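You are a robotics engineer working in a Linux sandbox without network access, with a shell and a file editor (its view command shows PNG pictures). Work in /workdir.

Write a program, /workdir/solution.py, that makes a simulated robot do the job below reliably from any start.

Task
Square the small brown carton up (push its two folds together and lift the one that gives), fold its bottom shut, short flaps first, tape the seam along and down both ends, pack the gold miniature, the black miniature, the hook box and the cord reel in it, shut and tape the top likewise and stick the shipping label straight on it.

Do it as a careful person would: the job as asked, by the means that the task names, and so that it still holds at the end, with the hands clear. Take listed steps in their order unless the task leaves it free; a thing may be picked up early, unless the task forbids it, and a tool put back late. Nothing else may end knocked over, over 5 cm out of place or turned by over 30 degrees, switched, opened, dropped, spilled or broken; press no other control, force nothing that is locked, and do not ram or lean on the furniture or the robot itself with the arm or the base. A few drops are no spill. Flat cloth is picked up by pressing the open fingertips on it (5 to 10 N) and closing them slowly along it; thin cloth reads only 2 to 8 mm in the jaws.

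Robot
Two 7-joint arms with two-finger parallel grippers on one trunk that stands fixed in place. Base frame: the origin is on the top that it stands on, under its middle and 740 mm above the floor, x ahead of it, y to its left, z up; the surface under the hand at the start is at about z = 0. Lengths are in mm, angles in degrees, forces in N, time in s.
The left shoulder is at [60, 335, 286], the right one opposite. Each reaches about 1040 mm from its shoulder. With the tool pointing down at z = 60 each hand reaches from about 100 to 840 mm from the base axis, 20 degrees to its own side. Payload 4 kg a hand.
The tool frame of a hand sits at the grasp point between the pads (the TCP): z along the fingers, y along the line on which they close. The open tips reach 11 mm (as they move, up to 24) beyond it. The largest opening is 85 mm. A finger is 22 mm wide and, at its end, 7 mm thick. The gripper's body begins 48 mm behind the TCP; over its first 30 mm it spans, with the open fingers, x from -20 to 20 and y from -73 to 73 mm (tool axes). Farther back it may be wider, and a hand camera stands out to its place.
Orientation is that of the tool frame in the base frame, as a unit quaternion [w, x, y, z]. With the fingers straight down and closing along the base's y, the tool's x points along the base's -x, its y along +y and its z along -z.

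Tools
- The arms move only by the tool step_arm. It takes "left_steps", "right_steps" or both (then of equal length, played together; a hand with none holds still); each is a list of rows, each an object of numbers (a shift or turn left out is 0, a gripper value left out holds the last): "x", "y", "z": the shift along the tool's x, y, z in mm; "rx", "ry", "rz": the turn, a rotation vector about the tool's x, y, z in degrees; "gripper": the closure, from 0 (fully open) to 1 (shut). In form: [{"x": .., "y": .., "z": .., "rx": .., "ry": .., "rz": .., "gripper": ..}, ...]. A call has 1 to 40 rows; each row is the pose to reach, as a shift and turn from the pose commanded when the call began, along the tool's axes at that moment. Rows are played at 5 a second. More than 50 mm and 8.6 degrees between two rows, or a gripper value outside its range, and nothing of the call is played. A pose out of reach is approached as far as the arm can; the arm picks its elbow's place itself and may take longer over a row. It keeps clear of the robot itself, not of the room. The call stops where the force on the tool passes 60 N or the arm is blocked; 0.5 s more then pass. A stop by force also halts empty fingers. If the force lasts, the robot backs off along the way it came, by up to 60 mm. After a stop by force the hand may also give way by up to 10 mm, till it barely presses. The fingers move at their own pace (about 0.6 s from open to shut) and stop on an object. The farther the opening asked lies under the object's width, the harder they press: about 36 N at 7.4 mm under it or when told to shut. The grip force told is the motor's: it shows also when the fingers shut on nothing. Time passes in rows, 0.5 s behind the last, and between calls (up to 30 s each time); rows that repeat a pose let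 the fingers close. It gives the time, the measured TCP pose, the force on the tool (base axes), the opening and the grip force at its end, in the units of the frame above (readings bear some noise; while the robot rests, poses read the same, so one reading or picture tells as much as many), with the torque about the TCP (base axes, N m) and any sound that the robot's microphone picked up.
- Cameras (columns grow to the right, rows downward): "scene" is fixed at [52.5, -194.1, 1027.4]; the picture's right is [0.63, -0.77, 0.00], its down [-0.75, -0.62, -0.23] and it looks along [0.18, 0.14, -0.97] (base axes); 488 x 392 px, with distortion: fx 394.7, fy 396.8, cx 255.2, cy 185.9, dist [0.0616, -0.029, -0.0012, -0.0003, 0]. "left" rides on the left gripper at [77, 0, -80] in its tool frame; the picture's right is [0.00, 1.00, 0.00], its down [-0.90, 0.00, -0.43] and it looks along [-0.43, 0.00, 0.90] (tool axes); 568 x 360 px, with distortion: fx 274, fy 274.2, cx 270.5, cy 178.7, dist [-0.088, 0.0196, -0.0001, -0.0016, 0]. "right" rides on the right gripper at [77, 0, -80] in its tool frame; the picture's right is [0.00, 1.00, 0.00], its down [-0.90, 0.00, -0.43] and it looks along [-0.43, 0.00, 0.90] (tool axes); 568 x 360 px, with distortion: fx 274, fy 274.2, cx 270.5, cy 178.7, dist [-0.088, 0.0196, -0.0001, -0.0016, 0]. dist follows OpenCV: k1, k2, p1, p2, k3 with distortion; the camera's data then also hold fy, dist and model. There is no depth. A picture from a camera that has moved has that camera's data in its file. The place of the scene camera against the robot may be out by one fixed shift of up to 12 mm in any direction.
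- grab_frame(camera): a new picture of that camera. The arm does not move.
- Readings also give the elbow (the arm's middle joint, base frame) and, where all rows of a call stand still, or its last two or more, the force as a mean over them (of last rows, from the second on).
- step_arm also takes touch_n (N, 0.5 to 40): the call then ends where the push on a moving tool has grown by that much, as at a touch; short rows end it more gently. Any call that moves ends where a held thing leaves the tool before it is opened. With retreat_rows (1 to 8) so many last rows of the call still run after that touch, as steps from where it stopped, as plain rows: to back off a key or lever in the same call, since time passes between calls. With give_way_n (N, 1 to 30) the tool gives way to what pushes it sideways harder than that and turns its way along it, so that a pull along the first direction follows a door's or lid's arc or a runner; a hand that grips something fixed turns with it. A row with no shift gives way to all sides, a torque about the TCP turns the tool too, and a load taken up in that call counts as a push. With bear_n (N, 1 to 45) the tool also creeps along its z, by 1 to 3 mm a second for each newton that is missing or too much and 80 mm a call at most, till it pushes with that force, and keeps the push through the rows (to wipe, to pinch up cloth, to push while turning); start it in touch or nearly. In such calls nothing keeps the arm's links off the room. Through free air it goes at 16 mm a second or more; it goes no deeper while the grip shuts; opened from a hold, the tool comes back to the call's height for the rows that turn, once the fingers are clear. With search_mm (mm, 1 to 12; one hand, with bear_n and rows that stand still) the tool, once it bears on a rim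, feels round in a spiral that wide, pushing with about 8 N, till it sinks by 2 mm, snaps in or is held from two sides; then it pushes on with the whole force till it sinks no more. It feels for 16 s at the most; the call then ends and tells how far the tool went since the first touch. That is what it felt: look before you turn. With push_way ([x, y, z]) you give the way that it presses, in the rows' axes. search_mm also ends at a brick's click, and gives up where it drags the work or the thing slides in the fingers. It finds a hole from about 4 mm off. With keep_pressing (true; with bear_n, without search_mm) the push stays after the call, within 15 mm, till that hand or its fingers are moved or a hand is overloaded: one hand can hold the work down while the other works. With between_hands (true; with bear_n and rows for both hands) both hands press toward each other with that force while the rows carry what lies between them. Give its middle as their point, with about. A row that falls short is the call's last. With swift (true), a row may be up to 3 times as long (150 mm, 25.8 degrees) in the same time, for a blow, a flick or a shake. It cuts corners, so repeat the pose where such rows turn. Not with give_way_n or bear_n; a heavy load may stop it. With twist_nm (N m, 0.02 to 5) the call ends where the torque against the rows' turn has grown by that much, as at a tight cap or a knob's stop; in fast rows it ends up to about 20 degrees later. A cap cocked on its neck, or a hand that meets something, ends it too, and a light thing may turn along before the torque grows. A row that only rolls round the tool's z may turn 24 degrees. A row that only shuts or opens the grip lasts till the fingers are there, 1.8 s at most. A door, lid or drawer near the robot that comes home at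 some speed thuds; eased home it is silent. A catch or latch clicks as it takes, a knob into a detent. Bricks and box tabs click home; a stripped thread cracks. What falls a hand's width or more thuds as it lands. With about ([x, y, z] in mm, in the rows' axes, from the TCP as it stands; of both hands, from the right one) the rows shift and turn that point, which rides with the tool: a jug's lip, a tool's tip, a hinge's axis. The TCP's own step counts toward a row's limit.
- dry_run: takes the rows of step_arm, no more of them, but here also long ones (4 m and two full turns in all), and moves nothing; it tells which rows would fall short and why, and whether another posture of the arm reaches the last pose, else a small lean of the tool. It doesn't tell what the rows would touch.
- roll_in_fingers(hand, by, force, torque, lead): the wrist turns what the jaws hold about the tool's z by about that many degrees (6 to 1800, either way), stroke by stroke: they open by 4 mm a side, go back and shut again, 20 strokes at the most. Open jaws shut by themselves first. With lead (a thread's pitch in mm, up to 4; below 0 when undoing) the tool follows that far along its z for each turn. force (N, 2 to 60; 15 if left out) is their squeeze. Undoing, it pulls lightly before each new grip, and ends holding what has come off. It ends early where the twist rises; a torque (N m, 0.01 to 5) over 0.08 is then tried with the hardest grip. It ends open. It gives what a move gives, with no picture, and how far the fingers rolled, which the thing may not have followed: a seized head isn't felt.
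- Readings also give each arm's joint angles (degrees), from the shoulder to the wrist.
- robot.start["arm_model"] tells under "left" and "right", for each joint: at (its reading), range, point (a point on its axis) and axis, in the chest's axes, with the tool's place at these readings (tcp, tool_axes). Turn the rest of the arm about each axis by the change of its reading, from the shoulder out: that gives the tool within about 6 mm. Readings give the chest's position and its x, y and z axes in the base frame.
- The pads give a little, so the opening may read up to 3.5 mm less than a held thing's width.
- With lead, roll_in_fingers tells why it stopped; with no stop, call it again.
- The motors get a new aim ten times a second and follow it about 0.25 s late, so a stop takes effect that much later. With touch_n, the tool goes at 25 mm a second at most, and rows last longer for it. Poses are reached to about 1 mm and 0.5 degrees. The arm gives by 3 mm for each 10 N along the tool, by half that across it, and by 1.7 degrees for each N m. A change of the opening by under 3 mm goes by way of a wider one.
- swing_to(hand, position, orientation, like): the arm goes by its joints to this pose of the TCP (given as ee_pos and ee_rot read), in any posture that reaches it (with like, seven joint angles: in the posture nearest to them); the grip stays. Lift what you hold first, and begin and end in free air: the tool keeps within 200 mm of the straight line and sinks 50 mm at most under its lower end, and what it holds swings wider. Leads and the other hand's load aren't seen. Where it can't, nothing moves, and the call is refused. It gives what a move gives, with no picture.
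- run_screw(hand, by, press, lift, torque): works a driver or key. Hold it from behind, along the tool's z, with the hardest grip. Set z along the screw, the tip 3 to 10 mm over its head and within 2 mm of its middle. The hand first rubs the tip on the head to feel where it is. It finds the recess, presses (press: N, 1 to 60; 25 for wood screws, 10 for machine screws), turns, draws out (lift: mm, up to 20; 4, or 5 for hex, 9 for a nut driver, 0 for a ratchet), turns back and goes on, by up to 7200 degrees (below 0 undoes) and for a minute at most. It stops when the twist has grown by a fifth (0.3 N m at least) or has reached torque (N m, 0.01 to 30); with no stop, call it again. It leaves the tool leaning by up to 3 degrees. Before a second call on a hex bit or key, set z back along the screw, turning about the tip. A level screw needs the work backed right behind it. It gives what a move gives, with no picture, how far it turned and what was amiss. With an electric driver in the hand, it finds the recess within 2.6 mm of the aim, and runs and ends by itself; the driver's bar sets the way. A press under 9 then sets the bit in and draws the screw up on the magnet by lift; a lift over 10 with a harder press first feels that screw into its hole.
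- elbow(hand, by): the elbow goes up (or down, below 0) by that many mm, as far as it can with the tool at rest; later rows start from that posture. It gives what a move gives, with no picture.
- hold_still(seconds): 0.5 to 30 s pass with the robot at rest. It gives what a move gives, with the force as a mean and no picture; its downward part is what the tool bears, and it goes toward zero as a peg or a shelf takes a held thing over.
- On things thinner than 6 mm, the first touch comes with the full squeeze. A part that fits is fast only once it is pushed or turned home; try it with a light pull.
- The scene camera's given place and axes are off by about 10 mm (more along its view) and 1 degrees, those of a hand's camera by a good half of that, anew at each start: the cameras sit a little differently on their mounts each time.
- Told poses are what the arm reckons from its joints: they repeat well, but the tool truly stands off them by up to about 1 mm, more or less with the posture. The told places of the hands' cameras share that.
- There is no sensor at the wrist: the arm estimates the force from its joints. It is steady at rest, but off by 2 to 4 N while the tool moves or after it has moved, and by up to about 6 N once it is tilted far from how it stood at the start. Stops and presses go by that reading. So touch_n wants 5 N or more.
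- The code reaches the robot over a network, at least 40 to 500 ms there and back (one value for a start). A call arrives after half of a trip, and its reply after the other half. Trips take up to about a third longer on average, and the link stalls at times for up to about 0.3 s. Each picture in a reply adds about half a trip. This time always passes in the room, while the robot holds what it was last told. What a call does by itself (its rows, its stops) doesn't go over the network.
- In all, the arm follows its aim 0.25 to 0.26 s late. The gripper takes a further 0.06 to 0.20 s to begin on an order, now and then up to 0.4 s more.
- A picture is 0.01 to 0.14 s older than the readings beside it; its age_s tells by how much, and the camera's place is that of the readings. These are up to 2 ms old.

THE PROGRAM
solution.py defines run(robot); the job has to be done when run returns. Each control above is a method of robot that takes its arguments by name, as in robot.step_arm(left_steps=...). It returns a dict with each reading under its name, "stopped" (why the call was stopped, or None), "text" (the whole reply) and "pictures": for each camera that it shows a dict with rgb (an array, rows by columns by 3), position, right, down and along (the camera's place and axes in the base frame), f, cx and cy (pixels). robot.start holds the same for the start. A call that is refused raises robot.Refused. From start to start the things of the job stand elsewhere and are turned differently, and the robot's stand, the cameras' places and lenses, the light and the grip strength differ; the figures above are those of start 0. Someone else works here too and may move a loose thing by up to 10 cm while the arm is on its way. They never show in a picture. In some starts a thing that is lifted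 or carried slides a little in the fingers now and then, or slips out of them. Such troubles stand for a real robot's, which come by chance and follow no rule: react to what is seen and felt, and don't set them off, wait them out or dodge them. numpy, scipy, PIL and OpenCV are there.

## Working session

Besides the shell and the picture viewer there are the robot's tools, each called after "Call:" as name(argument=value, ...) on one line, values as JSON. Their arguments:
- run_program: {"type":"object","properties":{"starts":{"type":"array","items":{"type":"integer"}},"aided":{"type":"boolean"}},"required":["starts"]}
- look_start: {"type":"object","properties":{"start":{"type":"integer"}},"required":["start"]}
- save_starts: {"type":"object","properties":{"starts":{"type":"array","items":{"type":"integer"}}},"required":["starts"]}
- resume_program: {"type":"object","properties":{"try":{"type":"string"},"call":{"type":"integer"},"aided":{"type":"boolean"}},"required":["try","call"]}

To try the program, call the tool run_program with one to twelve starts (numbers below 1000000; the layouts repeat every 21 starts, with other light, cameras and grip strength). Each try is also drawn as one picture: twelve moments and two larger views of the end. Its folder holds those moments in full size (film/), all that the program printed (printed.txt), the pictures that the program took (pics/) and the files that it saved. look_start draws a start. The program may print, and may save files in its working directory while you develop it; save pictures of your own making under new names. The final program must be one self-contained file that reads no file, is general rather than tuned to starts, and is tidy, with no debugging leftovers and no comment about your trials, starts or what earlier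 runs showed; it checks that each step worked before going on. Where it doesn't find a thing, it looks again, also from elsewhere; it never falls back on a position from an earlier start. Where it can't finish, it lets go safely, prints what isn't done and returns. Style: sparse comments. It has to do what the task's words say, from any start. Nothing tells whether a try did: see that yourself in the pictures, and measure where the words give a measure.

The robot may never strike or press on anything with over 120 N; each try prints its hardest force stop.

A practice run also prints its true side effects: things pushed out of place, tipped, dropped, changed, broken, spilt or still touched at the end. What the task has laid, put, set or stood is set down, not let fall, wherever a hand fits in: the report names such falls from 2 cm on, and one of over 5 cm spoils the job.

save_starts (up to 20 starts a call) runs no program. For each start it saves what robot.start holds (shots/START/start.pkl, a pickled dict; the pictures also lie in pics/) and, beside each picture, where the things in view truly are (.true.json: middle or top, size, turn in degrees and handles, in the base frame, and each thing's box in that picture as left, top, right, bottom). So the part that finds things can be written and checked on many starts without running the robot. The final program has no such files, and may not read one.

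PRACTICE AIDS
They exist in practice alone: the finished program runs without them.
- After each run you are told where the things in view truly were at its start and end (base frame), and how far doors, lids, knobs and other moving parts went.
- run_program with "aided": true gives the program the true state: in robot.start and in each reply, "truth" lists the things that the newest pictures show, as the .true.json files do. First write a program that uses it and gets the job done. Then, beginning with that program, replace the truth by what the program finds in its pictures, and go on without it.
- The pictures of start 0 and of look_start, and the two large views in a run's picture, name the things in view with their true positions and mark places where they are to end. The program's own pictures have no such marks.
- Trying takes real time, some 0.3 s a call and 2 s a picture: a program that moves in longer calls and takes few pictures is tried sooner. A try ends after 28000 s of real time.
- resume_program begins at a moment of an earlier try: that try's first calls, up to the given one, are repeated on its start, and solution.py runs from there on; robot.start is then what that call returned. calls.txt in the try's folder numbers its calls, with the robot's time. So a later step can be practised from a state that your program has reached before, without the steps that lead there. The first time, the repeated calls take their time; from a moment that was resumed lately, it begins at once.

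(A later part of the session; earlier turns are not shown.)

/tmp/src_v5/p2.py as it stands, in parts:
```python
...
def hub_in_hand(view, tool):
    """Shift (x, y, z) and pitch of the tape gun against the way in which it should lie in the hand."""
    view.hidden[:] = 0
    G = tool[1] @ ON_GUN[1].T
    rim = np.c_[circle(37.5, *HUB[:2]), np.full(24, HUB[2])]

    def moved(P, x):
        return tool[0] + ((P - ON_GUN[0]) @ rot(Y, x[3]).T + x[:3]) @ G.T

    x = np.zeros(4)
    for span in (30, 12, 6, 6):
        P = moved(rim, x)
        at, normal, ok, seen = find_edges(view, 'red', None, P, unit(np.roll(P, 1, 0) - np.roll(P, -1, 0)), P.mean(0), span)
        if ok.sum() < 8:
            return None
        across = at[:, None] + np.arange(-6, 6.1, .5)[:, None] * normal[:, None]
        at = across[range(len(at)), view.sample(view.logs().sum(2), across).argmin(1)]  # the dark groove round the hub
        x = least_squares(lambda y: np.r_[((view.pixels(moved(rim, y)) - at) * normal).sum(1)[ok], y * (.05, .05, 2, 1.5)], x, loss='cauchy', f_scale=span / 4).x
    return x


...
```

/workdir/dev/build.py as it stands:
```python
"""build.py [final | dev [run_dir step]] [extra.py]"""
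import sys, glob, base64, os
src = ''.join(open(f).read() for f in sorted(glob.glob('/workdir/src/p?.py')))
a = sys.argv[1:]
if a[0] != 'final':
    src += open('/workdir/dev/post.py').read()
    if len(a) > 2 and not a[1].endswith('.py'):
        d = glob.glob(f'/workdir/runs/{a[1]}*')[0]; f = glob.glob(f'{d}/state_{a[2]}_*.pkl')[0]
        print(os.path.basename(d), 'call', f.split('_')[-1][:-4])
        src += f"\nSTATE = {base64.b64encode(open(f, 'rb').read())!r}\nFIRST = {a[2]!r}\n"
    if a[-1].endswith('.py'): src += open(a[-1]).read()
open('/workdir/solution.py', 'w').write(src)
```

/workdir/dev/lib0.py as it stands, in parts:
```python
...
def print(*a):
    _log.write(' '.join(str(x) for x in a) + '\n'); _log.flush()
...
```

```bash
cd /workdir; cat src/p0.py src/p1.py
```

```text
"""Makes up the small brown carton, packs it, tapes it and labels it. Lengths in mm, angles in degrees."""
import re
from contextlib import suppress
from heapq import heappop, heappush
from itertools import combinations, product

import cv2
import numpy as np
from scipy.optimize import least_squares
from scipy.spatial.transform import Rotation

X, Y, Z = np.eye(3)
HANDS = ('left', 'right')


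class Trouble(Exception):
    pass


class Slipped(Trouble):
    pass


# ---------------------------------------------------------------- geometry

def V(*a):
    return np.array(a, float)


def unit(v):
    return v / np.linalg.norm(v, axis=-1, keepdims=True)


def rot(axis, deg):
    x, y, z = unit(axis)
    K = np.array([[0, -z, y], [z, 0, -x], [-y, x, 0]])
    return np.eye(3) + np.sin(np.radians(deg)) * K + (1 - np.cos(np.radians(deg))) * K @ K


def rvec(R):
    return np.degrees(Rotation.from_matrix(R).as_rotvec())


def rmat(v):
    return Rotation.from_rotvec(np.radians(v)).as_matrix()


def slerp(R0, R1, k):
    return R0 @ rmat(k * rvec(R0.T @ R1))


def frame(z, x):
    z = unit(z)
    x = unit(x - z * (x @ z))
    return np.column_stack([x, np.cross(z, x), z])


def heading(v):
    return np.degrees(np.arctan2(v[1], v[0]))


def wrap(deg, period=360):
    return (deg + period / 2) % period - period / 2


def ground(p, z=0.):
    return V(p[0], p[1], z)


class Block:
    """An upright block; c is the middle of its underside."""

    def __init__(self, c, yaw, size):
        self.c, self.yaw, self.size = V(*c), float(yaw), V(*size)
        self.R = rot(Z, yaw)

    def at(self, x=0., y=0., z=0.):
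        return self.c + self.R @ V(x, y, z)

    def part(self, x, y, size, z=0.):
        return Block(self.at(x, y, z), self.yaw, size)

    def put(self, pose):
        """A pose given in the block's frame, in the base frame."""
        return (self.at(*pose[0]), self.R @ pose[1]) + tuple(pose[2:])

    def corners(self):
        return self.c + np.array(list(product((-.5, .5), (-.5, .5), (0, 1)))) * self.size @ self.R.T

    def distance(self, P):
        d = np.abs((P - self.at(z=self.size[2] / 2)) @ self.R) - self.size / 2
        return np.linalg.norm(np.maximum(d, 0), axis=-1) + np.minimum(d.max(-1), 0)

    def gap(self, other):
        axes = np.hstack([self.R, other.R])
        a, b = self.corners() @ axes, other.corners() @ axes
        return np.maximum(a.min(0) - b.max(0), b.min(0) - a.max(0)).max()

    def off(self, other, period=360):
        """How far the corners are from those of the same block elsewhere."""
        turn = np.radians(abs(wrap(self.yaw - other.yaw, period)))
        return np.linalg.norm(self.c - other.c) + turn * self.size[:2].max() / 2


def between(a, b, k):
    return Block(a.c + (b.c - a.c) * k, a.yaw + (b.yaw - a.yaw) * k, a.size)


# ---------------------------------------------------------------- the arms

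JOINTS = np.array([[60, 330, 157.6], [60, 335.4, 285.9], [60, 341.8, 496.3], [60, 335.4, 706.6],
                   [60, 329, 915], [60, 328.8, 1021], [60, 328.7, 1188.4], [60, 328.7, 1330.5]])
AXES = np.array([-Z, Y, Z, Y, Z, Y, Z])
LOW, HIGH = V(-175, -126, -175, 2, -175, -117, -175), V(175, 126, 175, 145, 175, 117, 175)
SIDE = {'left': 1, 'right': -1}
CAMERA = V(77, 0, -80)


def forward(hand, q):
    """Tool position and axes, joint positions and joint axes."""
    mirror = V(1, SIDE[hand], 1)
    P, A = JOINTS * mirror, AXES * mirror * SIDE[hand]
    R, p, points, axes = np.eye(3), P[0], [], []
    for j in range(7):
        points.append(p)
        axes.append(R @ A[j])
        R = R @ rot(A[j], q[j])
        p = p + R @ (P[j + 1] - P[j])
    return p, R * V(-1, -1, 1), np.array(points), np.array(axes)


def inverse(hand, p, R, q):
    """Joint angles near q, with its third joint kept, and the error left."""
    q = V(*q)
    for _ in range(50):
        p1, R1, points, axes = forward(hand, q)
        e = np.r_[(p - p1) / 300, np.radians(rvec(R @ R1.T))]
        if np.abs(e).max() < 3e-4:
            break
        J = np.vstack([np.cross(axes, p1 - points).T / 300, axes.T])
        J[:, 2] = 0
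        dq = J.T @ np.linalg.solve(J @ J.T + 3e-4 * np.eye(6), e)
        q += np.degrees(dq * min(1, .5 / (np.abs(dq).max() + 1e-9)))
        q[[0, 4, 6]] = wrap(q[[0, 4, 6]])
    return q, np.abs(e).max()


def posture(hand, p, R, swivel=0):
    """Elbow-up joint angles for a pose, and their margin to the limits (below 0: out of reach)."""
    wrist = p - 309.5 * R[:, 2] - JOINTS[1] * V(1, SIDE[hand], 1)
    for q5, q7 in ((0, 90), (0, -90), (70, 0), (-70, 0)):
        q, error = inverse(hand, p, R, [-SIDE[hand] * heading(wrist), 20, swivel, 110, q5, 50, q7])
        if abs(q[4]) > 90:
            q[4:] = wrap(q[4] + 180), -q[5], wrap(q[6] + 180)
        if error < 1e-3:
            return q, np.minimum(q - LOW, HIGH - q).min()
    return q, -90.


def reach(width):
    """How far the fingertips stand out beyond the TCP."""
    return np.interp(width, [0, 20, 45, 65, 85], [24, 23.7, 21.5, 17.5, 11])


def hand_balls(width):
    """The hand as balls (x, y, z, radius) in the tool frame; the first twelve are the fingertips."""
    r, k = reach(width), 43 + .12 * width
    balls = [(x, s * (width / 2 + 4), r - d, 5.5) for d in (5, 18, 32) for s in (-1, 1) for x in (-6, 6)]
    balls += [(0, s * (width / 2 + 12), r - 48, 14) for s in (-1, 1)]
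    balls += [(0, y * k, -65, 20) for y in (-1, -.5, 0, .5, 1)]
    balls += [(80, 0, -88, 19), (55, 0, -105, 16), (42, 20, -152, 25), (42, -20, -152, 25)]
    return np.array(balls + [(0, 0, z, 42) for z in (-105, -140, -180, -225, -270)] + [(0, 0, -309, 50)])


def placed(balls, p, R):
    return np.c_[p + balls[:, :3] @ R.T, balls[:, 3]]


def arm_balls(hand, q, width):
    """Hand, then six balls of the forearm, then the elbow and seven of the upper arm."""
    p, R, J, _ = forward(hand, q)
    links = [np.r_[J[5] + (J[3] - J[5]) * t, 44] for t in np.linspace(.15, .85, 6)] + [np.r_[J[3], 58]]
    links += [np.r_[J[3] + (J[1] - J[3]) * t, 46] for t in np.linspace(.12, .88, 7)]
    return np.vstack([placed(hand_balls(width), p, R), links])


def touching(point, R, out, width=0.):
    """Pose and opening at which the foremost edge of the fingertips meets a surface (normal: out) at point."""
    k = np.clip(R.T @ out / .06, -1, 1)
    return point - R @ V(-11 * k[0], -(7 + width / 2) * k[1], reach(width)), R, width


def rolling(point, R, out, width=0.):
    """Like touching, but the fingertips roll over the surface as it turns, and don't slide."""
    k = np.clip(R.T @ out / .06, -1, 1)
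    edge = R @ V(-11 * k[0], -(7 + width / 2) * k[1], 0)
    along = edge - out * (edge @ out)
    return touching(point + along * np.linalg.norm(edge) / max(np.linalg.norm(along), 1e-6), R, out, width)


def shifted(pose, by):
    return (pose[0] + by,) + tuple(pose[1:])


def looking(eye, target, up):
    """The pose whose camera sits at eye and looks at target, with the picture's top toward up."""
    R = frame(target - eye, up) @ rot(Y, 25.46)
    return eye - R @ CAMERA, R


# ---------------------------------------------------------------- pictures

def on_bench(P):
    return (P[..., 0] > -55) & (P[..., 1] < 395) & (P[..., 1] > -700)


class View:
    """A picture of a hand camera. mount holds the camera's true turn and shift against its told place."""

    def __init__(self, picture, mount):
        self.rgb = np.asarray(picture['rgb'], np.uint8)
        self.K = np.array([[picture['f'], 0, picture['cx']], [0, picture.get('fy', picture['f']), picture['cy']], [0, 0, 1]])
        self.dist = V(*picture.get('dist', [0] * 5))
        self.told = V(*picture['position']), np.column_stack([picture[k] for k in ('right', 'down', 'along')])
        self.mount = mount
        self.hidden = np.zeros(self.rgb.shape[:2], np.uint8)
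        self.maps = {}

    def logs(self):
        return np.log(cv2.GaussianBlur(np.float32(self.rgb), (0, 0), .8) + 4)

    def sort_colours(self, table):
        """table: the log colour of the table top as this camera sees it."""
        L = self.logs() - np.float32(table)
        red, light, blue = L[..., 0] - L[..., 1], L[..., 1], L[..., 2] - L[..., 1]
        burnt = self.rgb.min(2) > 205
        green = (red < .085) & (red > -.15) & (blue > -.2) & (blue < .085) & ~burnt
        neutral = (blue > 0) & (red < .25) & ((red > .04) | (red > -.02) & (blue > .085)) | burnt
        if green.mean() > .05:
            light = light - np.median(light[green])
        glare = (light > .4) & (red > .04)
        self.tint = red, blue
        self.maps = {name: np.float32(m) for name, m in dict(
            table=green,
            card=(red > .17) & (red < .8) & (blue < -.03),
            yellow=(blue < -.56) & (red < .62) | glare & (blue < .03) & (red < .3) & (light > .42),
            dark=(light < -.08) & (red > .05) & (red < .3) & (blue > -.06) & (blue < .3) | neutral & (light < .35) & (red > .1),
            blue=blue > .3,
            white=neutral & (light > .25),
            paper=neutral & (light > -.2),
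            red=(red > .33) & (blue > .12 - .37 * red)).items()}

    def sample(self, image, pixels, outside=0):
        at = np.float32(pixels).reshape(pixels.shape[0], -1, 2)
        return cv2.remap(image, at, None, cv2.INTER_LINEAR, borderValue=outside)

    def unseen(self, pixels):
        return self.sample(np.float32(self.hidden), pixels, 1) > .01

    def pose(self):
        p, R = self.told
        return p + R @ self.mount[3:], R @ rmat(self.mount[:3])

    def pixels(self, P):
        p, R = self.pose()
        Q = (P - p) @ R
        x, y = (Q[..., i] / np.maximum(Q[..., 2], 1) for i in (0, 1))
        k1, k2, p1, p2, k3 = self.dist
        r = np.minimum(x * x + y * y, 2.2)
        s = 1 + r * (k1 + r * (k2 + r * k3))
        return np.stack([self.K[0, 0] * (x * s + 2 * p1 * x * y + p2 * (r + 2 * x * x)) + self.K[0, 2],
                         self.K[1, 1] * (y * s + p1 * (r + 2 * y * y) + 2 * p2 * x * y) + self.K[1, 2]], -1)

    def own_rays(self, pixels):
        xy = cv2.undistortPoints(np.float64(pixels).reshape(-1, 1, 2), self.K, self.dist)[:, 0]
        return unit(np.c_[xy, np.ones(len(xy))])

    def hide(self, balls):
        p, R = self.pose()
        for ball in balls:
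            d = ball[:3] - p
            if d @ R[:, 2] > ball[3] + 5:
                A = frame(d, R[:, 0] + 1e-3)
                r = ball[3] / np.sqrt(max(1 - (ball[3] / np.linalg.norm(d)) ** 2, .1))
                t = np.linspace(0, 2 * np.pi, 12, endpoint=False)[:, None]
                rim = self.pixels(ball[:3] + r * (np.cos(t) * A[:, 0] + np.sin(t) * A[:, 1]))
                cv2.fillConvexPoly(self.hidden, cv2.convexHull(np.clip(rim, -3000, 3000).astype(np.int32)), 1)


def calibrate(views, mounts):
    """Finds the cameras' mounts from features that several views share; returns where the features are."""
    sift = cv2.SIFT_create(contrastThreshold=.012)
    found = []
    for v in views:
        grey = cv2.cvtColor(v.rgb, cv2.COLOR_RGB2GRAY)
        keys, marks = sift.detectAndCompute(cv2.normalize(grey, None, 0, 255, cv2.NORM_MINMAX), 1 - v.hidden)
        # OpenCV's SIFT reports its points a quarter of a pixel too far right and down.
        found.append((v.own_rays(np.array([k.pt for k in keys]) - .25), marks))
    tracks = {}
    for i, j in combinations(range(len(views)), 2):
        (pi, Ri), (pj, Rj) = views[i].pose(), views[j].pose()
        a, b = found[i][0] @ Ri.T, found[j][0] @ Rj.T
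        near = np.abs(unit(np.cross(a, pj - pi)) @ b.T) < .06
        cost = np.sqrt(np.maximum((found[i][1] ** 2).sum(1)[:, None] + (found[j][1] ** 2).sum(1) - 2 * found[i][1] @ found[j][1].T, 0))
        cost[~near] = 1e4
        two = np.partition(cost, 1, axis=1)
        for m, n in enumerate(cost.argmin(1)):
            if two[m, 0] < min(.7 * two[m, 1], 230) and cost[:, n].argmin() == m:
                track = tracks.setdefault((i, m), {(i, m)}) | tracks.setdefault((j, n), {(j, n)})
                tracks.update(dict.fromkeys(track, track))
    tracks = sorted({tuple(sorted(t)) for t in tracks.values() if len({i for i, _ in t}) == len(t)})
    track, view = np.array([(k, i) for k, t in enumerate(tracks) for i, _ in t]).T
    rays = np.array([found[i][0][m] for t in tracks for i, m in t])
    prior = np.tile([.5, .5, .5, 4, 4, 4], len(mounts))
    points = np.zeros((len(tracks), 3))

    def misses(x):
        for k, mount in enumerate(mounts):
            mount[:] = x[6 * k:6 * k + 6]
        p, R = (np.array(a)[view] for a in zip(*[v.pose() for v in views]))
        d = np.einsum('nij,nj->ni', R, rays)
        M = np.eye(3) - d[:, :, None] * d[:, None]
        A, B = np.tile(1e-9 * np.eye(3), (len(tracks), 1, 1)), np.zeros((len(tracks), 3, 1))
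        np.add.at(A, track, M)
        np.add.at(B, track, M @ p[..., None])
        points[:] = np.linalg.solve(A, B)[:, :, 0]
        return 274 * (unit(points[track] - p) - d)

    x, good = np.zeros(len(prior)), np.ones(len(track), bool)
    for limit in (8, 2.5, 1.2, .9):
        bad = track[np.linalg.norm(misses(x), axis=1) > limit]
        good = ~np.isin(track, bad)
        x = least_squares(lambda x: np.r_[misses(x)[good].ravel(), .5 * x / prior], x, x_scale=prior,
                          loss='soft_l1', f_scale=limit / 4, max_nfev=15).x
    misses(x)
    return points[np.unique(track[good])]


def table_colour(views):
    L = np.concatenate([v.logs()[v.hidden == 0][::7] for v in views])
    tint = L[:, [0, 2]] - L[:, 1:2]
    count, a, b = np.histogram2d(*tint.T, bins=(50, 60), range=((-.38, .12), (-.5, .1)))
    i, j = np.unravel_index(cv2.GaussianBlur(count, (0, 0), 2).argmax(), count.shape)
    return np.median(L[np.linalg.norm(tint - (a[i], b[j]), axis=1) < .06], axis=0)


def search(views, colour, size, z, centre, radius, yaws, against=None, bar=None):
    """Places for a level rectangle of that colour at height z, the best first: middle, yaw and score (1 at most).

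    With bar, only a frame of that width has the colour."""
    step = 6. if max(size) > 200 else 3.
    n = int((radius + max(size) / 2 + 16) / step)
    u = np.arange(-n, n + 1) * step
    P = V(centre[0], centre[1], z) + u[:, None, None] * Y + u[None, :, None] * X
    votes, count, rim = 0, 0, 0
    for v in views:
        pixels = v.pixels(P)
        seen = np.float32(~v.unseen(pixels) & on_bench(P))
        hit = v.sample(v.maps[colour], pixels)
        votes = votes + seen * (hit - (v.sample(v.maps[against], pixels) if against else 1 - hit))
        rim, count = rim + seen * hit, count + seen
    votes, rim = (np.float32(m / np.maximum(count, min(len(views), 2) * .7)) for m in (votes, rim))

    def mean(image, grown, hole=None):
        """Over the rectangle grown by that much, less the one grown by hole."""
        sizes = [tuple(int(round((s + 2 * d) / step / 2 - .5)) * 2 + 1 for s in size[:2]) for d in (grown, hole) if d is not None]
        areas = np.prod(sizes, axis=1) * (1, -1)[:len(sizes)]
        return np.float32(sum(cv2.blur(image, s) * (area / areas.sum()) for s, area in zip(sizes, areas)))

    scores = []
    for yaw in yaws:
        M = cv2.getRotationMatrix2D((n, n), float(yaw), 1)
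        a, b = (cv2.warpAffine(m, M, m.shape) for m in (votes, rim))
        scores.append(cv2.warpAffine(mean(a, 0, bar and -bar) - np.float32(.7) * mean(b, 4 * step, 0), M, a.shape, flags=cv2.WARP_INVERSE_MAP))
    best, turn = np.where(np.hypot(u[:, None], u) <= radius, np.max(scores, 0), -9), np.argmax(scores, 0)
    places = []
    while len(places) < 4 and best.max() > -.5:
        at = np.unravel_index(best.argmax(), best.shape)
        places.append((ground(P[at]), yaws[turn[at]], best[at]))
        best[np.linalg.norm(P - P[at], axis=2) < .45 * max(size[:2])] = -9
    return places


def oblong(length, width, x=0., y=0.):
    return np.array([(1, -1), (1, 1), (-1, 1), (-1, -1)]) * (length / 2, width / 2) + (x, y)


def circle(radius, x=0., y=0.):
    t = np.linspace(0, 2 * np.pi, 24, endpoint=False)
    return radius * 1.005 * np.c_[np.cos(t), np.sin(t)] + (x, y)


def contour(plan, low, high, eye, edges):
    """Points and directions along the outline of a prism seen from eye, all in the prism's frame."""
    A, B = plan, np.roll(plan, -1, 0)
    facing = (B - A)[:, 1] * (eye[0] - A[:, 0]) - (B - A)[:, 0] * (eye[1] - A[:, 1]) > 0
    inner = 'inner' in edges
    lines = [(V(*a, low), V(*b, low)) for a, b, f in zip(A, B, facing) if f and 'foot' in edges]
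    lines += [(V(*a, high), V(*b, high)) for a, b, f in zip(A, B, facing) if (inner or not f) and 'top' in edges]
    if high - low > 20:
        lines += [(V(*a, low), V(*a, high)) for a, f, g in zip(A, facing, np.roll(facing, 1)) if f != g or f and inner]
    points = [(a + (b - a) * t, unit(b - a)) for a, b in lines
              for t in np.linspace(0, 1, int(np.clip(np.linalg.norm(b - a) / 4, 1, 30)) + 2)[1:-1]]
    return np.array(points).reshape(-1, 2, 3).transpose(1, 0, 2)


def find_edges(view, colour, against, P, D, middle, span):
    """For outline points P with directions D: where the picture has the edge, its normal, whether found and seen."""
    at = view.pixels(P)
    normal = unit((view.pixels(P + D) - at) @ np.array([[0, 1], [-1, 0]]) + 1e-9)
    normal *= np.sign(((at - view.pixels(middle)) * normal).sum(1))[:, None]
    s = np.arange(-span - 5, span + 5.1, .5)
    pixels = at[:, None] + s[:, None] * normal[:, None]
    inside = view.sample(view.maps[colour], pixels)
    rgb, unseen = view.sample(np.float32(view.rgb), pixels), view.unseen(pixels)
    if against == 'any':
        L = np.log(rgb + 4)
        outside = np.clip(np.linalg.norm(L - np.roll(L, 10, 1), axis=2) / .35, 0, 1)
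    else:
        outside = view.sample(view.maps[against], pixels) if against else 1 - inside
    inside, outside = (cv2.blur(m * ~unseen, (5, 1)) for m in (inside, outside))
    slope = np.linalg.norm(np.roll(rgb, 1, 1) - np.roll(rgb, -1, 1), axis=2)
    step = (np.roll(inside, 5, 1) * np.roll(outside, -5, 1))[:, 10:-10]
    k = (step * (1 + np.sqrt(slope[:, 10:-10])) * (1 - .3 * np.abs(s[10:-10]) / span)).argmax(1)
    rows = np.arange(len(P))[:, None]
    window = k[:, None] + 10 + np.arange(-3, 4)
    weight = slope[rows, window] ** 2 + 1e-6
    offset = (weight * s[window]).sum(1) / weight.sum(1)
    seen = ~unseen[:, len(s) // 2 - 6:len(s) // 2 + 7].any(1)
    return at + offset[:, None] * normal, normal, seen & (step[rows[:, 0], k] > .55), seen


def fit(views, parts, c, yaw, spans=(10, 5, 3), edges=('top', 'foot')):
    """Fits prisms (plan, low, high, colour, background) to the views: place, yaw and the share of the outline found."""
    x = V(c[0], c[1], yaw)
    for span in spans:
        found, total = [], 0
        c, R = ground(x), rot(Z, x[2])
        for v, (plan, low, high, colour, against) in product(views, parts):
            P, D = contour(plan, low, high, R.T @ (v.pose()[0] - c), edges)
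            if len(P):
                middle = c + R @ V(*plan.mean(0), (low + high) / 2)
                at, normal, ok, seen = find_edges(v, colour, against, c + P @ R.T, D @ R.T, middle, span)
                found.append((v, P[ok], at[ok], normal[ok]))
                total += seen.sum()
        if sum(len(f[1]) for f in found) < 12:
            return c, x[2], 0.

        def misses(y):
            return np.concatenate([((v.pixels(ground(y) + P @ rot(Z, y[2]).T) - at) * normal).sum(1) for v, P, at, normal in found])

        x0 = x
        x = least_squares(lambda y: np.r_[misses(y), .05 * (y - x0)], x, loss='cauchy', f_scale=span / 4).x
    return ground(x), x[2], (np.abs(misses(x)) < 1.5).sum() / total
```

```bash
cd /workdir; python3 dev/build.py final; cp solution.py /tmp/cand.py; cp /tmp/solution_068.py solution.py; python3 - <<'E'
import ast,re,builtins,symtable
s=open('/tmp/cand.py').read(); t=ast.parse(s)
words=re.findall(r'\w+',s)
from collections import Counter
C=Counter(words)
for n in ast.walk(t):
    if isinstance(n,(ast.FunctionDef,ast.ClassDef)) and C[n.name]<2 and not n.name.startswith('__'): print('unused def',n.name)
    if isinstance(n,(ast.Import,ast.ImportFrom)):
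        for a in n.names:
            if C[a.asname or a.name]<2: print('unused import',a.name)
    if isinstance(n,ast.FunctionDef):
        st={x.id for x in ast.walk(n) if isinstance(x,ast.Name) and isinstance(x.ctx,ast.Store)}|{a.arg for a in n.args.args}
        ld={x.id for x in ast.walk(n) if isinstance(x,ast.Name) and isinstance(x.ctx,ast.Load)}
        if st-ld-{'_','self'}: print('unused local',n.name,st-ld-{'_','self'})
for n in t.body:
    if isinstance(n,ast.Assign):
        for x in ast.walk(n):
            if isinstance(x,ast.Name) and isinstance(x.ctx,ast.Store) and C[x.id]<2: print('unused const',x.id)
g={}; exec(s,g)
def walk(tb):
    for y in tb.get_symbols():
        if y.is_global() and y.get_name() not in g and not hasattr(builtins,y.get_name()): print('undefined',tb.get_name(),y.get_name())
    for c in tb.get_children(): walk(c)
walk(symtable.symtable(s,'x','exec'))
print(len(s.split('\n')), max(map(len,s.split('\n'))))
E
```

```text
unused local hub_in_hand {'seen'}
undefined top z
undefined top x
undefined top h
undefined top y
1914 161
```

```bash
cd /workdir; sed -i "s/at, normal, ok, seen = find_edges(view, 'red', None, P/at, normal, ok, _ = find_edges(view, 'red', None, P/" src/p2.py; grep -H "slipped" runs/0[4-7]*/printed.txt | cut -c1-140; ls -d runs/06[0-9]* runs/07* | wc -l; for s in 103 109; do grep -n -B6 -A22 "held thing left.*'r'" runs/071_start$s/log.txt | grep -A22 "use_gun" | grep "gun\|STOP" | cut -c1-200 | head -14; echo; done
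```

```text
runs/066_start43/printed.txt:the load slipped out of the right hand
runs/066_start45/printed.txt:the load slipped out of the right hand
runs/068_start95/printed.txt:the load slipped out of the left hand
runs/071_start103/printed.txt:the load slipped out of the right hand
runs/071_start109/printed.txt:the load slipped out of the right hand
80
224-135 350s use_gun:1570 TOUCH r [74 -518 190] d [0. 0. 0.] F [-1 -2 -2] w 0.0
225-T W=88 bB=85 body[350,-106,146]/89/90 fB=87 in[254,-104,191]/89 lB=90 rB=90 red tape gun[101,-520,29]/5/0
233-= find_gun [102.2 -520. 0.] 5.3 [307. 125. 58.] q [0.0]
234-note tape gun [102.2 -520. 0.] 5.3 [307. 125. 58.]
236-148 385s grasp_gun:1480 travel r [52 -542 189] d [0.2 -0.2 0.] F [-1 -1 0] w 85.1 q [-160 26 -33 125 -20 65 145]
238-= find_gun [102.6 -520. 0.] 6.3 [307. 125. 58.] q [0.58]
239-150 387s grasp_gun:1484 r [53 -542 84] d [0.6 0.2 -0.5] F [-2 1 0] w 55.1
240-151 390s grasp_gun:1485 r [52 -542 29] d [0.5 0. 0.2] F [-1 -2 -2] w 55.1
241-152 391s grasp_gun:1485 r [52 -542 29] d [0.5 0. 0.4] F [-2 -1 -1] w 22.1
244-154 393s use_gun:1570 r [52 -542 190] d [-0.2 0.1 0.6] F [-3 -1 -4] w 22.1
245-T W=88 bB=85 body[350,-106,146]/89/90 fB=87 in[254,-104,191]/89 lB=90 rB=90 red tape gun[100,-520,189]/5/1

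210-121 355s use_gun:1570 TOUCH r [131 -504 190] d [0. 0. 0.] F [0 -1 0] w 0.0
211-T W=88 bB=85 body[349,-108,146]/89/90 fB=87 in[252,-106,191]/89 lB=90 rB=90 red tape gun[174,-513,29]/24/0
220-= find_gun [173.2 -511.6 0.] 24.8 [307. 125. 58.] q [0.0]
221-note tape gun [173.2 -511.6 0.] 24.8 [307. 125. 58.]
223-133 391s grasp_gun:1480 travel r [133 -549 189] d [0. -0. 0.] F [0 -1 1] w 85.3 q [-138 28 -34 123 -21 65 143]
226-= find_gun [173.9 -511.6 0.] 25.1 [307. 125. 58.] q [0.52]
227-135 394s grasp_gun:1484 r [133 -548 84] d [0.1 0.6 -0.2] F [0 -1 0] w 55.1
228-136 397s grasp_gun:1485 r [133 -549 29] d [-0.2 0.1 -0.4] F [-1 1 0] w 55.1
229-137 399s grasp_gun:1485 r [133 -549 29] d [-0.3 0.1 -0.1] F [0 1 0] w 22.3
230-T W=88 bB=84 body[349,-108,146]/89/90 fB=86 in[253,-106,191]/89 lB=90 rB=90 red tape gun[173,-511,29]/25/0
```

```bash
cd /workdir; python3 dev/build.py final; cp solution.py /tmp/solution_072.py; python3 -c "import solution"; rm -rf __pycache__
```

```text
(no output)
```

Call:
run_program(starts=[119,120,121,122,123,124,125,126,127,128,129,130])

```text
start 119: the program ran to its end; ended at 1024 s after 387 calls; force stops 0; side effects: none; picture: runs/072_start119/film.png
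truly, at the start (base frame, mm): gold miniature middle [329.0, 178.0, 51.0], turned -95.0 degrees; small brown carton inside top [114.0, -38.0, 99.0], turned -104.0 degrees; black miniature middle [264.0, 183.0, 51.0], turned -95.0 degrees; hook box middle [117.0, 196.0, 24.0], turned -95.0 degrees; cord reel middle [195.0, 189.0, 30.0], turned -95.0 degrees; shipping label middle [320.0, -266.0, 75.0], turned -93.0 degrees; carton leaflet middle [570.0, -52.0, 133.0], turned -90.0 degrees; label feeder middle [346.0, -267.0, 38.0], turned -93.0 degrees; small brown carton left top flap middle [253.0, -56.0, 9.0], turned to 0.0 degrees (shut 90.0, open 0.0); small brown carton front top flap middle [253.0, -72.0, 2.0], turned to 0.0 degrees (shut 90.0, open 0.0); small brown carton back top flap middle [208.0, -256.0, 12.0], turned to 0.0 degrees (shut 90.0, open 0.0); small brown carton left wall middle [161.0, -34.0, 9.0], turned to 2.0 degrees (shut 90.0, open 0.0); order board middle [219.0, 187.0, 6.0], turned -95.0 degrees; blue team shirt middle [654.0, 271.0, 31.0], its own corners (two of the hem, then the upper outer ends) [[686.0, 282.0, 9.0], [660.0, 289.0, 1.0], [596.0, 357.0, 1.0], [681.0, 171.0, 2.0]], the middle of its top edge [610.0, 254.0, 2.0], 21% lying open; small brown carton back wall middle [112.0, -233.0, 12.0], turned to 178.0 degrees (shut 90.0, open 0.0)
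truly, at the end (base frame, mm): small brown carton middle [136.0, -68.0, 52.0], turned 88.0 degrees; shipping label middle [185.0, -71.0, 105.0], turned 179.0 degrees; small brown carton left top flap middle [229.0, -132.0, 99.0], turned to 89.8 degrees (shut 90.0, open 0.0); small brown carton left wall middle [229.0, -180.0, 52.0], turned to 88.2 degrees (shut 90.0, open 0.0); small brown carton back top flap middle [281.0, -67.0, 103.0], turned to 90.0 degrees (shut 90.0, open 0.0); small brown carton front top flap middle [184.0, -70.0, 103.0], turned to 90.1 degrees (shut 90.0, open 0.0); label feeder middle [346.0, -267.0, 38.0], turned -93.0 degrees; small brown carton back wall middle [330.0, -69.0, 52.0], turned to 91.8 degrees (shut 90.0, open 0.0); small brown carton right top flap middle [236.0, -5.0, 99.0], turned to 89.8 degrees (shut 90.0, open 0.0); red tape gun middle [192.0, -439.0, 29.0], turned 26.0 degrees; small brown carton right wall middle [236.0, 43.0, 52.0], turned to 88.2 degrees (shut 90.0, open 0.0); carton leaflet middle [570.0, -52.0, 133.0], turned -90.0 degrees; order board middle [222.0, 196.0, 6.0], turned -98.0 degrees
truly, parts that move: small brown carton left top flap turns from 90 (shut) to 0 (open) degrees: 0 at the start, 0 to 93.7 on the way, 89.8 at the end; small brown carton front top flap turns from 90 (shut) to 0 (open) degrees: 0 at the start, -0.5 to 90.3 on the way, 90.1 at the end; small brown carton back top flap turns from 90 (shut) to 0 (open) degrees: 0 at the start, -5.1 to 90.3 on the way, 90 at the end; small brown carton left wall turns from 90 (shut) to 0 (open) degrees: 2 at the start, 2 to 134.4 on the way, 88.2 at the end; small brown carton back wall turns from 90 (shut) to 0 (open) degrees: 178 at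 the start, 45.6 to 178 on the way, 91.8 at the end; small brown carton left bottom flap turns from 90 (shut) to 0 (open) degrees: 0 at the start, 0 to 93.4 on the way, 89.8 at the end; small brown carton front bottom flap turns from 90 (shut) to 0 (open) degrees: 0 at the start, -5 to 90.2 on the way, 90 at the end; small brown carton right top flap turns from 90 (shut) to 0 (open) degrees: -0 at the start, -0 to 93.7 on the way, 89.8 at the end

start 120: the program ran to its end; ended at 1251 s after 482 calls; force stops 0; side effects: none; picture: runs/072_start120/film.png
truly, at the start (base frame, mm): gold miniature middle [202.0, 111.0, 51.0], turned 152.0 degrees; small brown carton inside top [106.0, -86.0, 99.0], turned -107.0 degrees; black miniature middle [232.0, 168.0, 51.0], turned 152.0 degrees; hook box middle [301.0, 299.0, 24.0], turned 152.0 degrees; cord reel middle [264.0, 229.0, 30.0], turned 152.0 degrees; shipping label middle [329.0, -327.0, 75.0], turned -88.0 degrees; carton leaflet middle [563.0, -140.0, 133.0], turned -99.0 degrees; label feeder middle [355.0, -326.0, 38.0], turned -88.0 degrees; blue team shirt middle [654.0, 220.0, 31.0], its own corners (two of the hem, then the upper outer ends) [[686.0, 232.0, 9.0], [660.0, 238.0, 1.0], [596.0, 307.0, 1.0], [681.0, 121.0, 2.0]], the middle of its top edge [610.0, 204.0, 2.0], 21% lying open; small brown carton left top flap middle [244.0, -112.0, 9.0], turned to 0.0 degrees (shut 90.0, open 0.0); small brown carton front top flap middle [244.0, -127.0, 2.0], turned to 0.0 degrees (shut 90.0, open 0.0); order board middle [253.0, 208.0, 6.0], turned 152.0 degrees; small brown carton back top flap middle [190.0, -309.0, 12.0], turned to 0.0 degrees (shut 90.0, open 0.0);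 small brown carton left wall middle [153.0, -85.0, 9.0], turned to 2.0 degrees (shut 90.0, open 0.0)
truly, at the end (base frame, mm): small brown carton middle [143.0, -104.0, 52.0], turned 89.0 degrees; shipping label middle [193.0, -107.0, 105.0], turned 179.0 degrees; small brown carton left top flap middle [237.0, -167.0, 99.0], turned to 89.8 degrees (shut 90.0, open 0.0); small brown carton left wall middle [237.0, -215.0, 52.0], turned to 88.0 degrees (shut 90.0, open 0.0); small brown carton back top flap middle [289.0, -101.0, 103.0], turned to 90.0 degrees (shut 90.0, open 0.0); small brown carton front top flap middle [191.0, -105.0, 103.0], turned to 90.1 degrees (shut 90.0, open 0.0); label feeder middle [355.0, -326.0, 38.0], turned -88.0 degrees; small brown carton back wall middle [337.0, -102.0, 52.0], turned to 92.0 degrees (shut 90.0, open 0.0); small brown carton right top flap middle [243.0, -39.0, 99.0], turned to 89.8 degrees (shut 90.0, open 0.0); red tape gun middle [165.0, -493.0, 29.0], turned 7.0 degrees; small brown carton right wall middle [243.0, 9.0, 52.0], turned to 88.0 degrees (shut 90.0, open 0.0); carton leaflet middle [563.0, -140.0, 133.0], turned -99.0 degrees; order board middle [253.0, 209.0, 6.0], turned 153.0 degrees
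truly, parts that move: small brown carton left top flap turns from 90 (shut) to 0 (open) degrees: 0 at the start, 0 to 94.5 on the way, 89.8 at the end; small brown carton front top flap turns from 90 (shut) to 0 (open) degrees: 0 at the start, -0.2 to 90.2 on the way, 90.1 at the end; small brown carton back top flap turns from 90 (shut) to 0 (open) degrees: 0 at the start, -4.7 to 90.2 on the way, 90 at the end; small brown carton left wall turns from 90 (shut) to 0 (open) degrees: 2 at the start, 2 to 134.7 on the way, 88 at the end; small brown carton back wall turns from 90 (shut) to 0 (open) degrees: 178 at the start, 45.3 to 178 on the way, 92 at the end; small brown carton left bottom flap turns from 90 (shut) to 0 (open) degrees: 0 at the start, -0.1 to 94.4 on the way, 89.8 at the end; small brown carton front bottom flap turns from 90 (shut) to 0 (open) degrees: 0 at the start, -4.8 to 90.2 on the way, 90 at the end; small brown carton back bottom flap turns from 90 (shut) to 0 (open) degrees: 0 at the start, -0.9 to 90.3 on the way, 90 at the end
the load slipped out of the left hand
the load slipped out of the left hand
the load slipped out of the left hand
the load slipped out of the right hand

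start 121: the program ran to its end; ended at 1126 s after 421 calls; force stops 0; side effects: none; picture: runs/072_start121/film.png
truly, at the start (base frame, mm): gold miniature middle [398.0, 312.0, 51.0], turned -15.0 degrees; small brown carton inside top [70.0, -71.0, 99.0], turned -90.0 degrees; black miniature middle [381.0, 250.0, 51.0], turned -15.0 degrees; hook box middle [343.0, 107.0, 24.0], turned -15.0 degrees; cord reel middle [364.0, 183.0, 30.0], turned -15.0 degrees; shipping label middle [339.0, -346.0, 75.0], turned -90.0 degrees; carton leaflet middle [540.0, -166.0, 133.0], turned -90.0 degrees; label feeder middle [365.0, -346.0, 38.0], turned -90.0 degrees; order board middle [370.0, 206.0, 6.0], turned -15.0 degrees; small brown carton left top flap middle [210.0, -56.0, 9.0], turned to 0.0 degrees (shut 90.0, open 0.0); small brown carton front top flap middle [214.0, -71.0, 2.0], turned to 0.0 degrees (shut 90.0, open 0.0); small brown carton back top flap middle [214.0, -261.0, 12.0], turned to 0.0 degrees (shut 90.0, open 0.0); blue team shirt middle [654.0, 221.0, 31.0], its own corners (two of the hem, then the upper outer ends) [[686.0, 232.0, 9.0], [660.0, 239.0, 1.0], [596.0, 307.0, 1.0], [681.0, 121.0, 2.0]], the middle of its top edge [610.0, 204.0, 2.0], 21% lying open; small brown carton left wall middle [115.0, -56.0, 9.0], turned to 2.0 degrees (shut 90.0, open 0.0); small brown carton back wall middle [115.0, -261.0, 12.0], turned to 178.0 degrees (shut 90.0, open 0.0)
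truly, at the end (base frame, mm): small brown carton middle [144.0, -95.0, 52.0], turned 88.0 degrees; shipping label middle [193.0, -99.0, 105.0], turned 178.0 degrees; small brown carton left top flap middle [238.0, -159.0, 99.0], turned to 89.8 degrees (shut 90.0, open 0.0); small brown carton left wall middle [238.0, -208.0, 52.0], turned to 88.5 degrees (shut 90.0, open 0.0); small brown carton back top flap middle [290.0, -95.0, 103.0], turned to 90.0 degrees (shut 90.0, open 0.0); small brown carton front top flap middle [192.0, -96.0, 103.0], turned to 90.1 degrees (shut 90.0, open 0.0); label feeder middle [365.0, -346.0, 38.0], turned -90.0 degrees; small brown carton back wall middle [338.0, -96.0, 52.0], turned to 91.5 degrees (shut 90.0, open 0.0); small brown carton right top flap middle [244.0, -32.0, 99.0], turned to 89.8 degrees (shut 90.0, open 0.0); carton leaflet middle [540.0, -166.0, 133.0], turned -90.0 degrees; red tape gun middle [130.0, -480.0, 29.0], turned 5.0 degrees; small brown carton right wall middle [245.0, 16.0, 52.0], turned to 88.5 degrees (shut 90.0, open 0.0); order board middle [370.0, 206.0, 6.0], turned -15.0 degrees
truly, parts that move: small brown carton left top flap turns from 90 (shut) to 0 (open) degrees: 0 at the start, 0 to 93.8 on the way, 89.8 at the end; small brown carton front top flap turns from 90 (shut) to 0 (open) degrees: 0 at the start, -0.4 to 90.2 on the way, 90.1 at the end; small brown carton back top flap turns from 90 (shut) to 0 (open) degrees: 0 at the start, -5.3 to 90.2 on the way, 90 at the end; small brown carton left wall turns from 90 (shut) to 0 (open) degrees: 2 at the start, 2 to 132.1 on the way, 88.5 at the end; small brown carton back wall turns from 90 (shut) to 0 (open) degrees: 178 at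 the start, 47.9 to 178 on the way, 91.5 at the end; small brown carton back bottom flap turns from 90 (shut) to 0 (open) degrees: 0 at the start, -1 to 90.2 on the way, 90 at the end; small brown carton right top flap turns from 90 (shut) to 0 (open) degrees: -0 at the start, -0.5 to 94.3 on the way, 89.8 at the end; small brown carton right wall turns from 90 (shut) to 0 (open) degrees: 2 at the start, 2 to 132.1 on the way, 88.5 at the end
the hook box isn't where it was

start 122: the program ran to its end; ended at 1081 s after 391 calls; force stops 0; side effects: none; picture: runs/072_start122/film.png
truly, at the start (base frame, mm): gold miniature middle [376.0, 236.0, 51.0], turned -83.0 degrees; small brown carton inside top [98.0, -87.0, 99.0], turned -104.0 degrees; black miniature middle [312.0, 228.0, 51.0], turned -83.0 degrees; hook box middle [165.0, 211.0, 24.0], turned -83.0 degrees; cord reel middle [243.0, 220.0, 30.0], turned -83.0 degrees; shipping label middle [325.0, -318.0, 75.0], turned -84.0 degrees; order board middle [267.0, 223.0, 6.0], turned -83.0 degrees; blue team shirt middle [654.0, 221.0, 31.0], its own corners (two of the hem, then the upper outer ends) [[686.0, 232.0, 9.0], [660.0, 239.0, 1.0], [596.0, 307.0, 1.0], [681.0, 121.0, 2.0]], the middle of its top edge [610.0, 204.0, 2.0], 21% lying open; carton leaflet middle [558.0, -111.0, 133.0], turned -93.0 degrees; label feeder middle [350.0, -315.0, 38.0], turned -84.0 degrees; small brown carton left top flap middle [237.0, -106.0, 9.0], turned to 0.0 degrees (shut 90.0, open 0.0); small brown carton front top flap middle [238.0, -122.0, 2.0], turned to 0.0 degrees (shut 90.0, open 0.0); small brown carton back top flap middle [192.0, -306.0, 12.0], turned to 0.0 degrees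 (shut 90.0, open 0.0); small brown carton left wall middle [145.0, -83.0, 9.0], turned to 2.0 degrees (shut 90.0, open 0.0)
truly, at the end (base frame, mm): small brown carton middle [134.0, -102.0, 52.0], turned 89.0 degrees; shipping label middle [184.0, -105.0, 105.0], turned 179.0 degrees; small brown carton left top flap middle [228.0, -164.0, 99.0], turned to 89.8 degrees (shut 90.0, open 0.0); small brown carton left wall middle [229.0, -212.0, 52.0], turned to 88.0 degrees (shut 90.0, open 0.0); small brown carton back top flap middle [279.0, -98.0, 103.0], turned to 89.9 degrees (shut 90.0, open 0.0); small brown carton front top flap middle [182.0, -103.0, 103.0], turned to 90.0 degrees (shut 90.0, open 0.0); label feeder middle [350.0, -315.0, 38.0], turned -84.0 degrees; small brown carton back wall middle [328.0, -99.0, 52.0], turned to 92.0 degrees (shut 90.0, open 0.0); small brown carton right top flap middle [233.0, -37.0, 99.0], turned to 89.8 degrees (shut 90.0, open 0.0); red tape gun middle [168.0, -495.0, 29.0], turned 6.0 degrees; small brown carton right wall middle [233.0, 11.0, 52.0], turned to 88.0 degrees (shut 90.0, open 0.0); order board middle [267.0, 223.0, 6.0], turned -83.0 degrees; carton leaflet middle [558.0, -111.0, 133.0], turned -93.0 degrees
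truly, parts that move: small brown carton left top flap turns from 90 (shut) to 0 (open) degrees: 0 at the start, 0 to 93.5 on the way, 89.8 at the end; small brown carton front top flap turns from 90 (shut) to 0 (open) degrees: 0 at the start, 0 to 90.3 on the way, 90 at the end; small brown carton back top flap turns from 90 (shut) to 0 (open) degrees: 0 at the start, -4.9 to 90.2 on the way, 89.9 at the end; small brown carton left wall turns from 90 (shut) to 0 (open) degrees: 2 at the start, 2 to 132.5 on the way, 88 at the end; small brown carton back wall turns from 90 (shut) to 0 (open) degrees: 178 at the start, 47.5 to 178 on the way, 92 at the end; small brown carton left bottom flap turns from 90 (shut) to 0 (open) degrees: 0 at the start, 0 to 93.5 on the way, 89.8 at the end; small brown carton front bottom flap turns from 90 (shut) to 0 (open) degrees: 0 at the start, -5 to 90.2 on the way, 90 at the end; small brown carton back bottom flap turns from 90 (shut) to 0 (open) degrees: 0 at the start, -1.1 to 90.3 on the way, 90 at the end

start 123: the program ran to its end; ended at 1137 s after 407 calls; force stops 0; side effects: none; picture: runs/072_start123/film.png
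truly, at the start (base frame, mm): gold miniature middle [150.0, 155.0, 51.0], turned 93.0 degrees; small brown carton inside top [70.0, -71.0, 99.0], turned -90.0 degrees; black miniature middle [215.0, 159.0, 51.0], turned 93.0 degrees; hook box middle [363.0, 166.0, 24.0], turned 93.0 degrees; cord reel middle [284.0, 162.0, 30.0], turned 93.0 degrees; shipping label middle [339.0, -346.0, 75.0], turned -90.0 degrees; carton leaflet middle [540.0, -166.0, 133.0], turned -90.0 degrees; label feeder middle [365.0, -346.0, 38.0], turned -90.0 degrees; order board middle [260.0, 161.0, 6.0], turned 93.0 degrees; blue team shirt middle [654.0, 221.0, 31.0], its own corners (two of the hem, then the upper outer ends) [[686.0, 232.0, 9.0], [660.0, 239.0, 1.0], [596.0, 307.0, 1.0], [681.0, 121.0, 2.0]], the middle of its top edge [610.0, 204.0, 2.0], 21% lying open; small brown carton back top flap middle [214.0, -261.0, 12.0], turned to 0.0 degrees (shut 90.0, open 0.0); small brown carton left top flap middle [210.0, -56.0, 9.0], turned to 0.0 degrees (shut 90.0, open 0.0); small brown carton front top flap middle [214.0, -71.0, 2.0], turned to 0.0 degrees (shut 90.0, open 0.0)
truly, at the end (base frame, mm): small brown carton middle [143.0, -100.0, 52.0], turned 88.0 degrees; shipping label middle [192.0, -100.0, 105.0], turned 178.0 degrees; small brown carton left top flap middle [236.0, -164.0, 99.0], turned to 89.8 degrees (shut 90.0, open 0.0); small brown carton left wall middle [235.0, -212.0, 52.0], turned to 88.0 degrees (shut 90.0, open 0.0); small brown carton back top flap middle [288.0, -99.0, 103.0], turned to 90.0 degrees (shut 90.0, open 0.0); small brown carton front top flap middle [191.0, -102.0, 103.0], turned to 90.1 degrees (shut 90.0, open 0.0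); label feeder middle [365.0, -346.0, 38.0], turned -90.0 degrees; small brown carton back wall middle [336.0, -101.0, 52.0], turned to 92.0 degrees (shut 90.0, open 0.0); small brown carton right top flap middle [243.0, -37.0, 99.0], turned to 89.8 degrees (shut 90.0, open 0.0); carton leaflet middle [540.0, -166.0, 133.0], turned -90.0 degrees; red tape gun middle [128.0, -478.0, 29.0], turned 5.0 degrees; small brown carton right wall middle [244.0, 11.0, 52.0], turned to 88.0 degrees (shut 90.0, open 0.0); order board middle [260.0, 161.0, 6.0], turned 93.0 degrees
truly, parts that move: small brown carton back top flap turns from 90 (shut) to 0 (open) degrees: 0 at the start, -5.3 to 90.2 on the way, 90 at the end; small brown carton left top flap turns from 90 (shut) to 0 (open) degrees: 0 at the start, 0 to 93.6 on the way, 89.8 at the end; small brown carton front top flap turns from 90 (shut) to 0 (open) degrees: 0 at the start, -0.7 to 90.3 on the way, 90.1 at the end; small brown carton back wall turns from 90 (shut) to 0 (open) degrees: 178 at the start, 45.5 to 178 on the way, 92 at the end; small brown carton back bottom flap turns from 90 (shut) to 0 (open) degrees: 0 at the start, 0 to 90.3 on the way, 90 at the end; small brown carton left wall turns from 90 (shut) to 0 (open) degrees: 2 at the start, 2 to 134.5 on the way, 88 at the end; small brown carton right top flap turns from 90 (shut) to 0 (open) degrees: -0 at the start, -0.5 to 94.4 on the way, 89.8 at the end; small brown carton right wall turns from 90 (shut) to 0 (open) degrees: 2 at the start, 2 to 134.5 on the way, 88 at the end

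start 124: the program ran to its end; ended at 757 s after 297 calls; force stops 0; side effects: none; picture: runs/072_start124/film.png
truly, at the start (base frame, mm): small brown carton middle [134.0, -120.0, 2.0], turned -98.0 degrees; gold miniature middle [368.0, 125.0, 51.0], turned -110.0 degrees; small brown carton inside top [90.0, -114.0, 99.0], turned -98.0 degrees; black miniature middle [306.0, 147.0, 51.0], turned -110.0 degrees; hook box middle [167.0, 196.0, 24.0], turned -110.0 degrees; cord reel middle [241.0, 170.0, 30.0], turned -110.0 degrees; shipping label middle [339.0, -346.0, 75.0], turned -90.0 degrees; label feeder middle [365.0, -346.0, 38.0], turned -90.0 degrees; order board middle [264.0, 162.0, 6.0], turned -110.0 degrees; small brown carton left top flap middle [230.0, -118.0, 9.0], turned to 0.0 degrees (shut 90.0, open 0.0); small brown carton front top flap middle [232.0, -133.0, 2.0], turned to 0.0 degrees (shut 90.0, open 0.0); carton leaflet middle [579.0, -137.0, 133.0], turned -83.0 degrees; small brown carton back top flap middle [206.0, -321.0, 12.0], turned to 0.0 degrees (shut 90.0, open 0.0); small brown carton left wall middle [136.0, -105.0, 9.0], turned to 2.0 degrees (shut 90.0, open 0.0); small brown carton back wall middle [108.0, -308.0, 12.0], turned to 178.0 degrees (shut 90.0, open 0.0)
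truly, at the end (base frame, mm): small brown carton middle [144.0, -101.0, 52.0], turned 89.0 degrees; gold miniature middle [260.0, -141.0, 47.0], turned -90.0 degrees; small brown carton inside top [241.0, -102.0, 8.0], turned 89.0 degrees; black miniature middle [221.0, -141.0, 47.0], turned -90.0 degrees; hook box middle [167.0, 196.0, 24.0], turned -110.0 degrees; cord reel middle [241.0, 170.0, 30.0], turned -110.0 degrees; shipping label middle [339.0, -346.0, 75.0], turned -90.0 degrees; small brown carton left top flap middle [240.0, -211.0, 147.0], turned to 0.1 degrees (shut 90.0, open 0.0); red tape gun middle [121.0, -498.0, 29.0], turned 4.0 degrees; small brown carton front top flap middle [145.0, -101.0, 151.0], turned to 0.8 degrees (shut 90.0, open 0.0); small brown carton left wall middle [240.0, -211.0, 52.0], turned to 88.0 degrees (shut 90.0, open 0.0); label feeder middle [365.0, -346.0, 38.0], turned -90.0 degrees; small brown carton back top flap middle [338.0, -96.0, 151.0], turned to 0.5 degrees (shut 90.0, open 0.0); small brown carton left bottom flap middle [239.0, -162.0, 5.0], turned to 89.8 degrees (shut 90.0, open 0.0)
truly, parts that move: small brown carton left top flap turns from 90 (shut) to 0 (open) degrees: 0 at the start, 0 to 0.1 on the way, 0.1 at the end; small brown carton front top flap turns from 90 (shut) to 0 (open) degrees: 0 at the start, -0.3 to 8.6 on the way, 0.8 at the end; small brown carton back top flap turns from 90 (shut) to 0 (open) degrees: 0 at the start, -1 to 3 on the way, 0.5 at the end; small brown carton left wall turns from 90 (shut) to 0 (open) degrees: 2 at the start, 2 to 132.3 on the way, 88 at the end; small brown carton back wall turns from 90 (shut) to 0 (open) degrees: 178 at the start, 47.7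 to 178 on the way, 92 at the end; small brown carton back bottom flap turns from 90 (shut) to 0 (open) degrees: 0 at the start, -0.6 to 90.2 on the way, 90 at the end; small brown carton left bottom flap turns from 90 (shut) to 0 (open) degrees: 0 at the start, -0.1 to 94.3 on the way, 89.8 at the end; small brown carton front bottom flap turns from 90 (shut) to 0 (open) degrees: 0 at the start, -5.4 to 90.2 on the way, 90 at the end
the hook box isn't where it was
Stopped: the hook box wasn't found. Not done: pack it, shut and tape the top, stick the label on.

start 125: the program ran to its end; ended at 1079 s after 408 calls; force stops 0; side effects: none; picture: runs/072_start125/film.png
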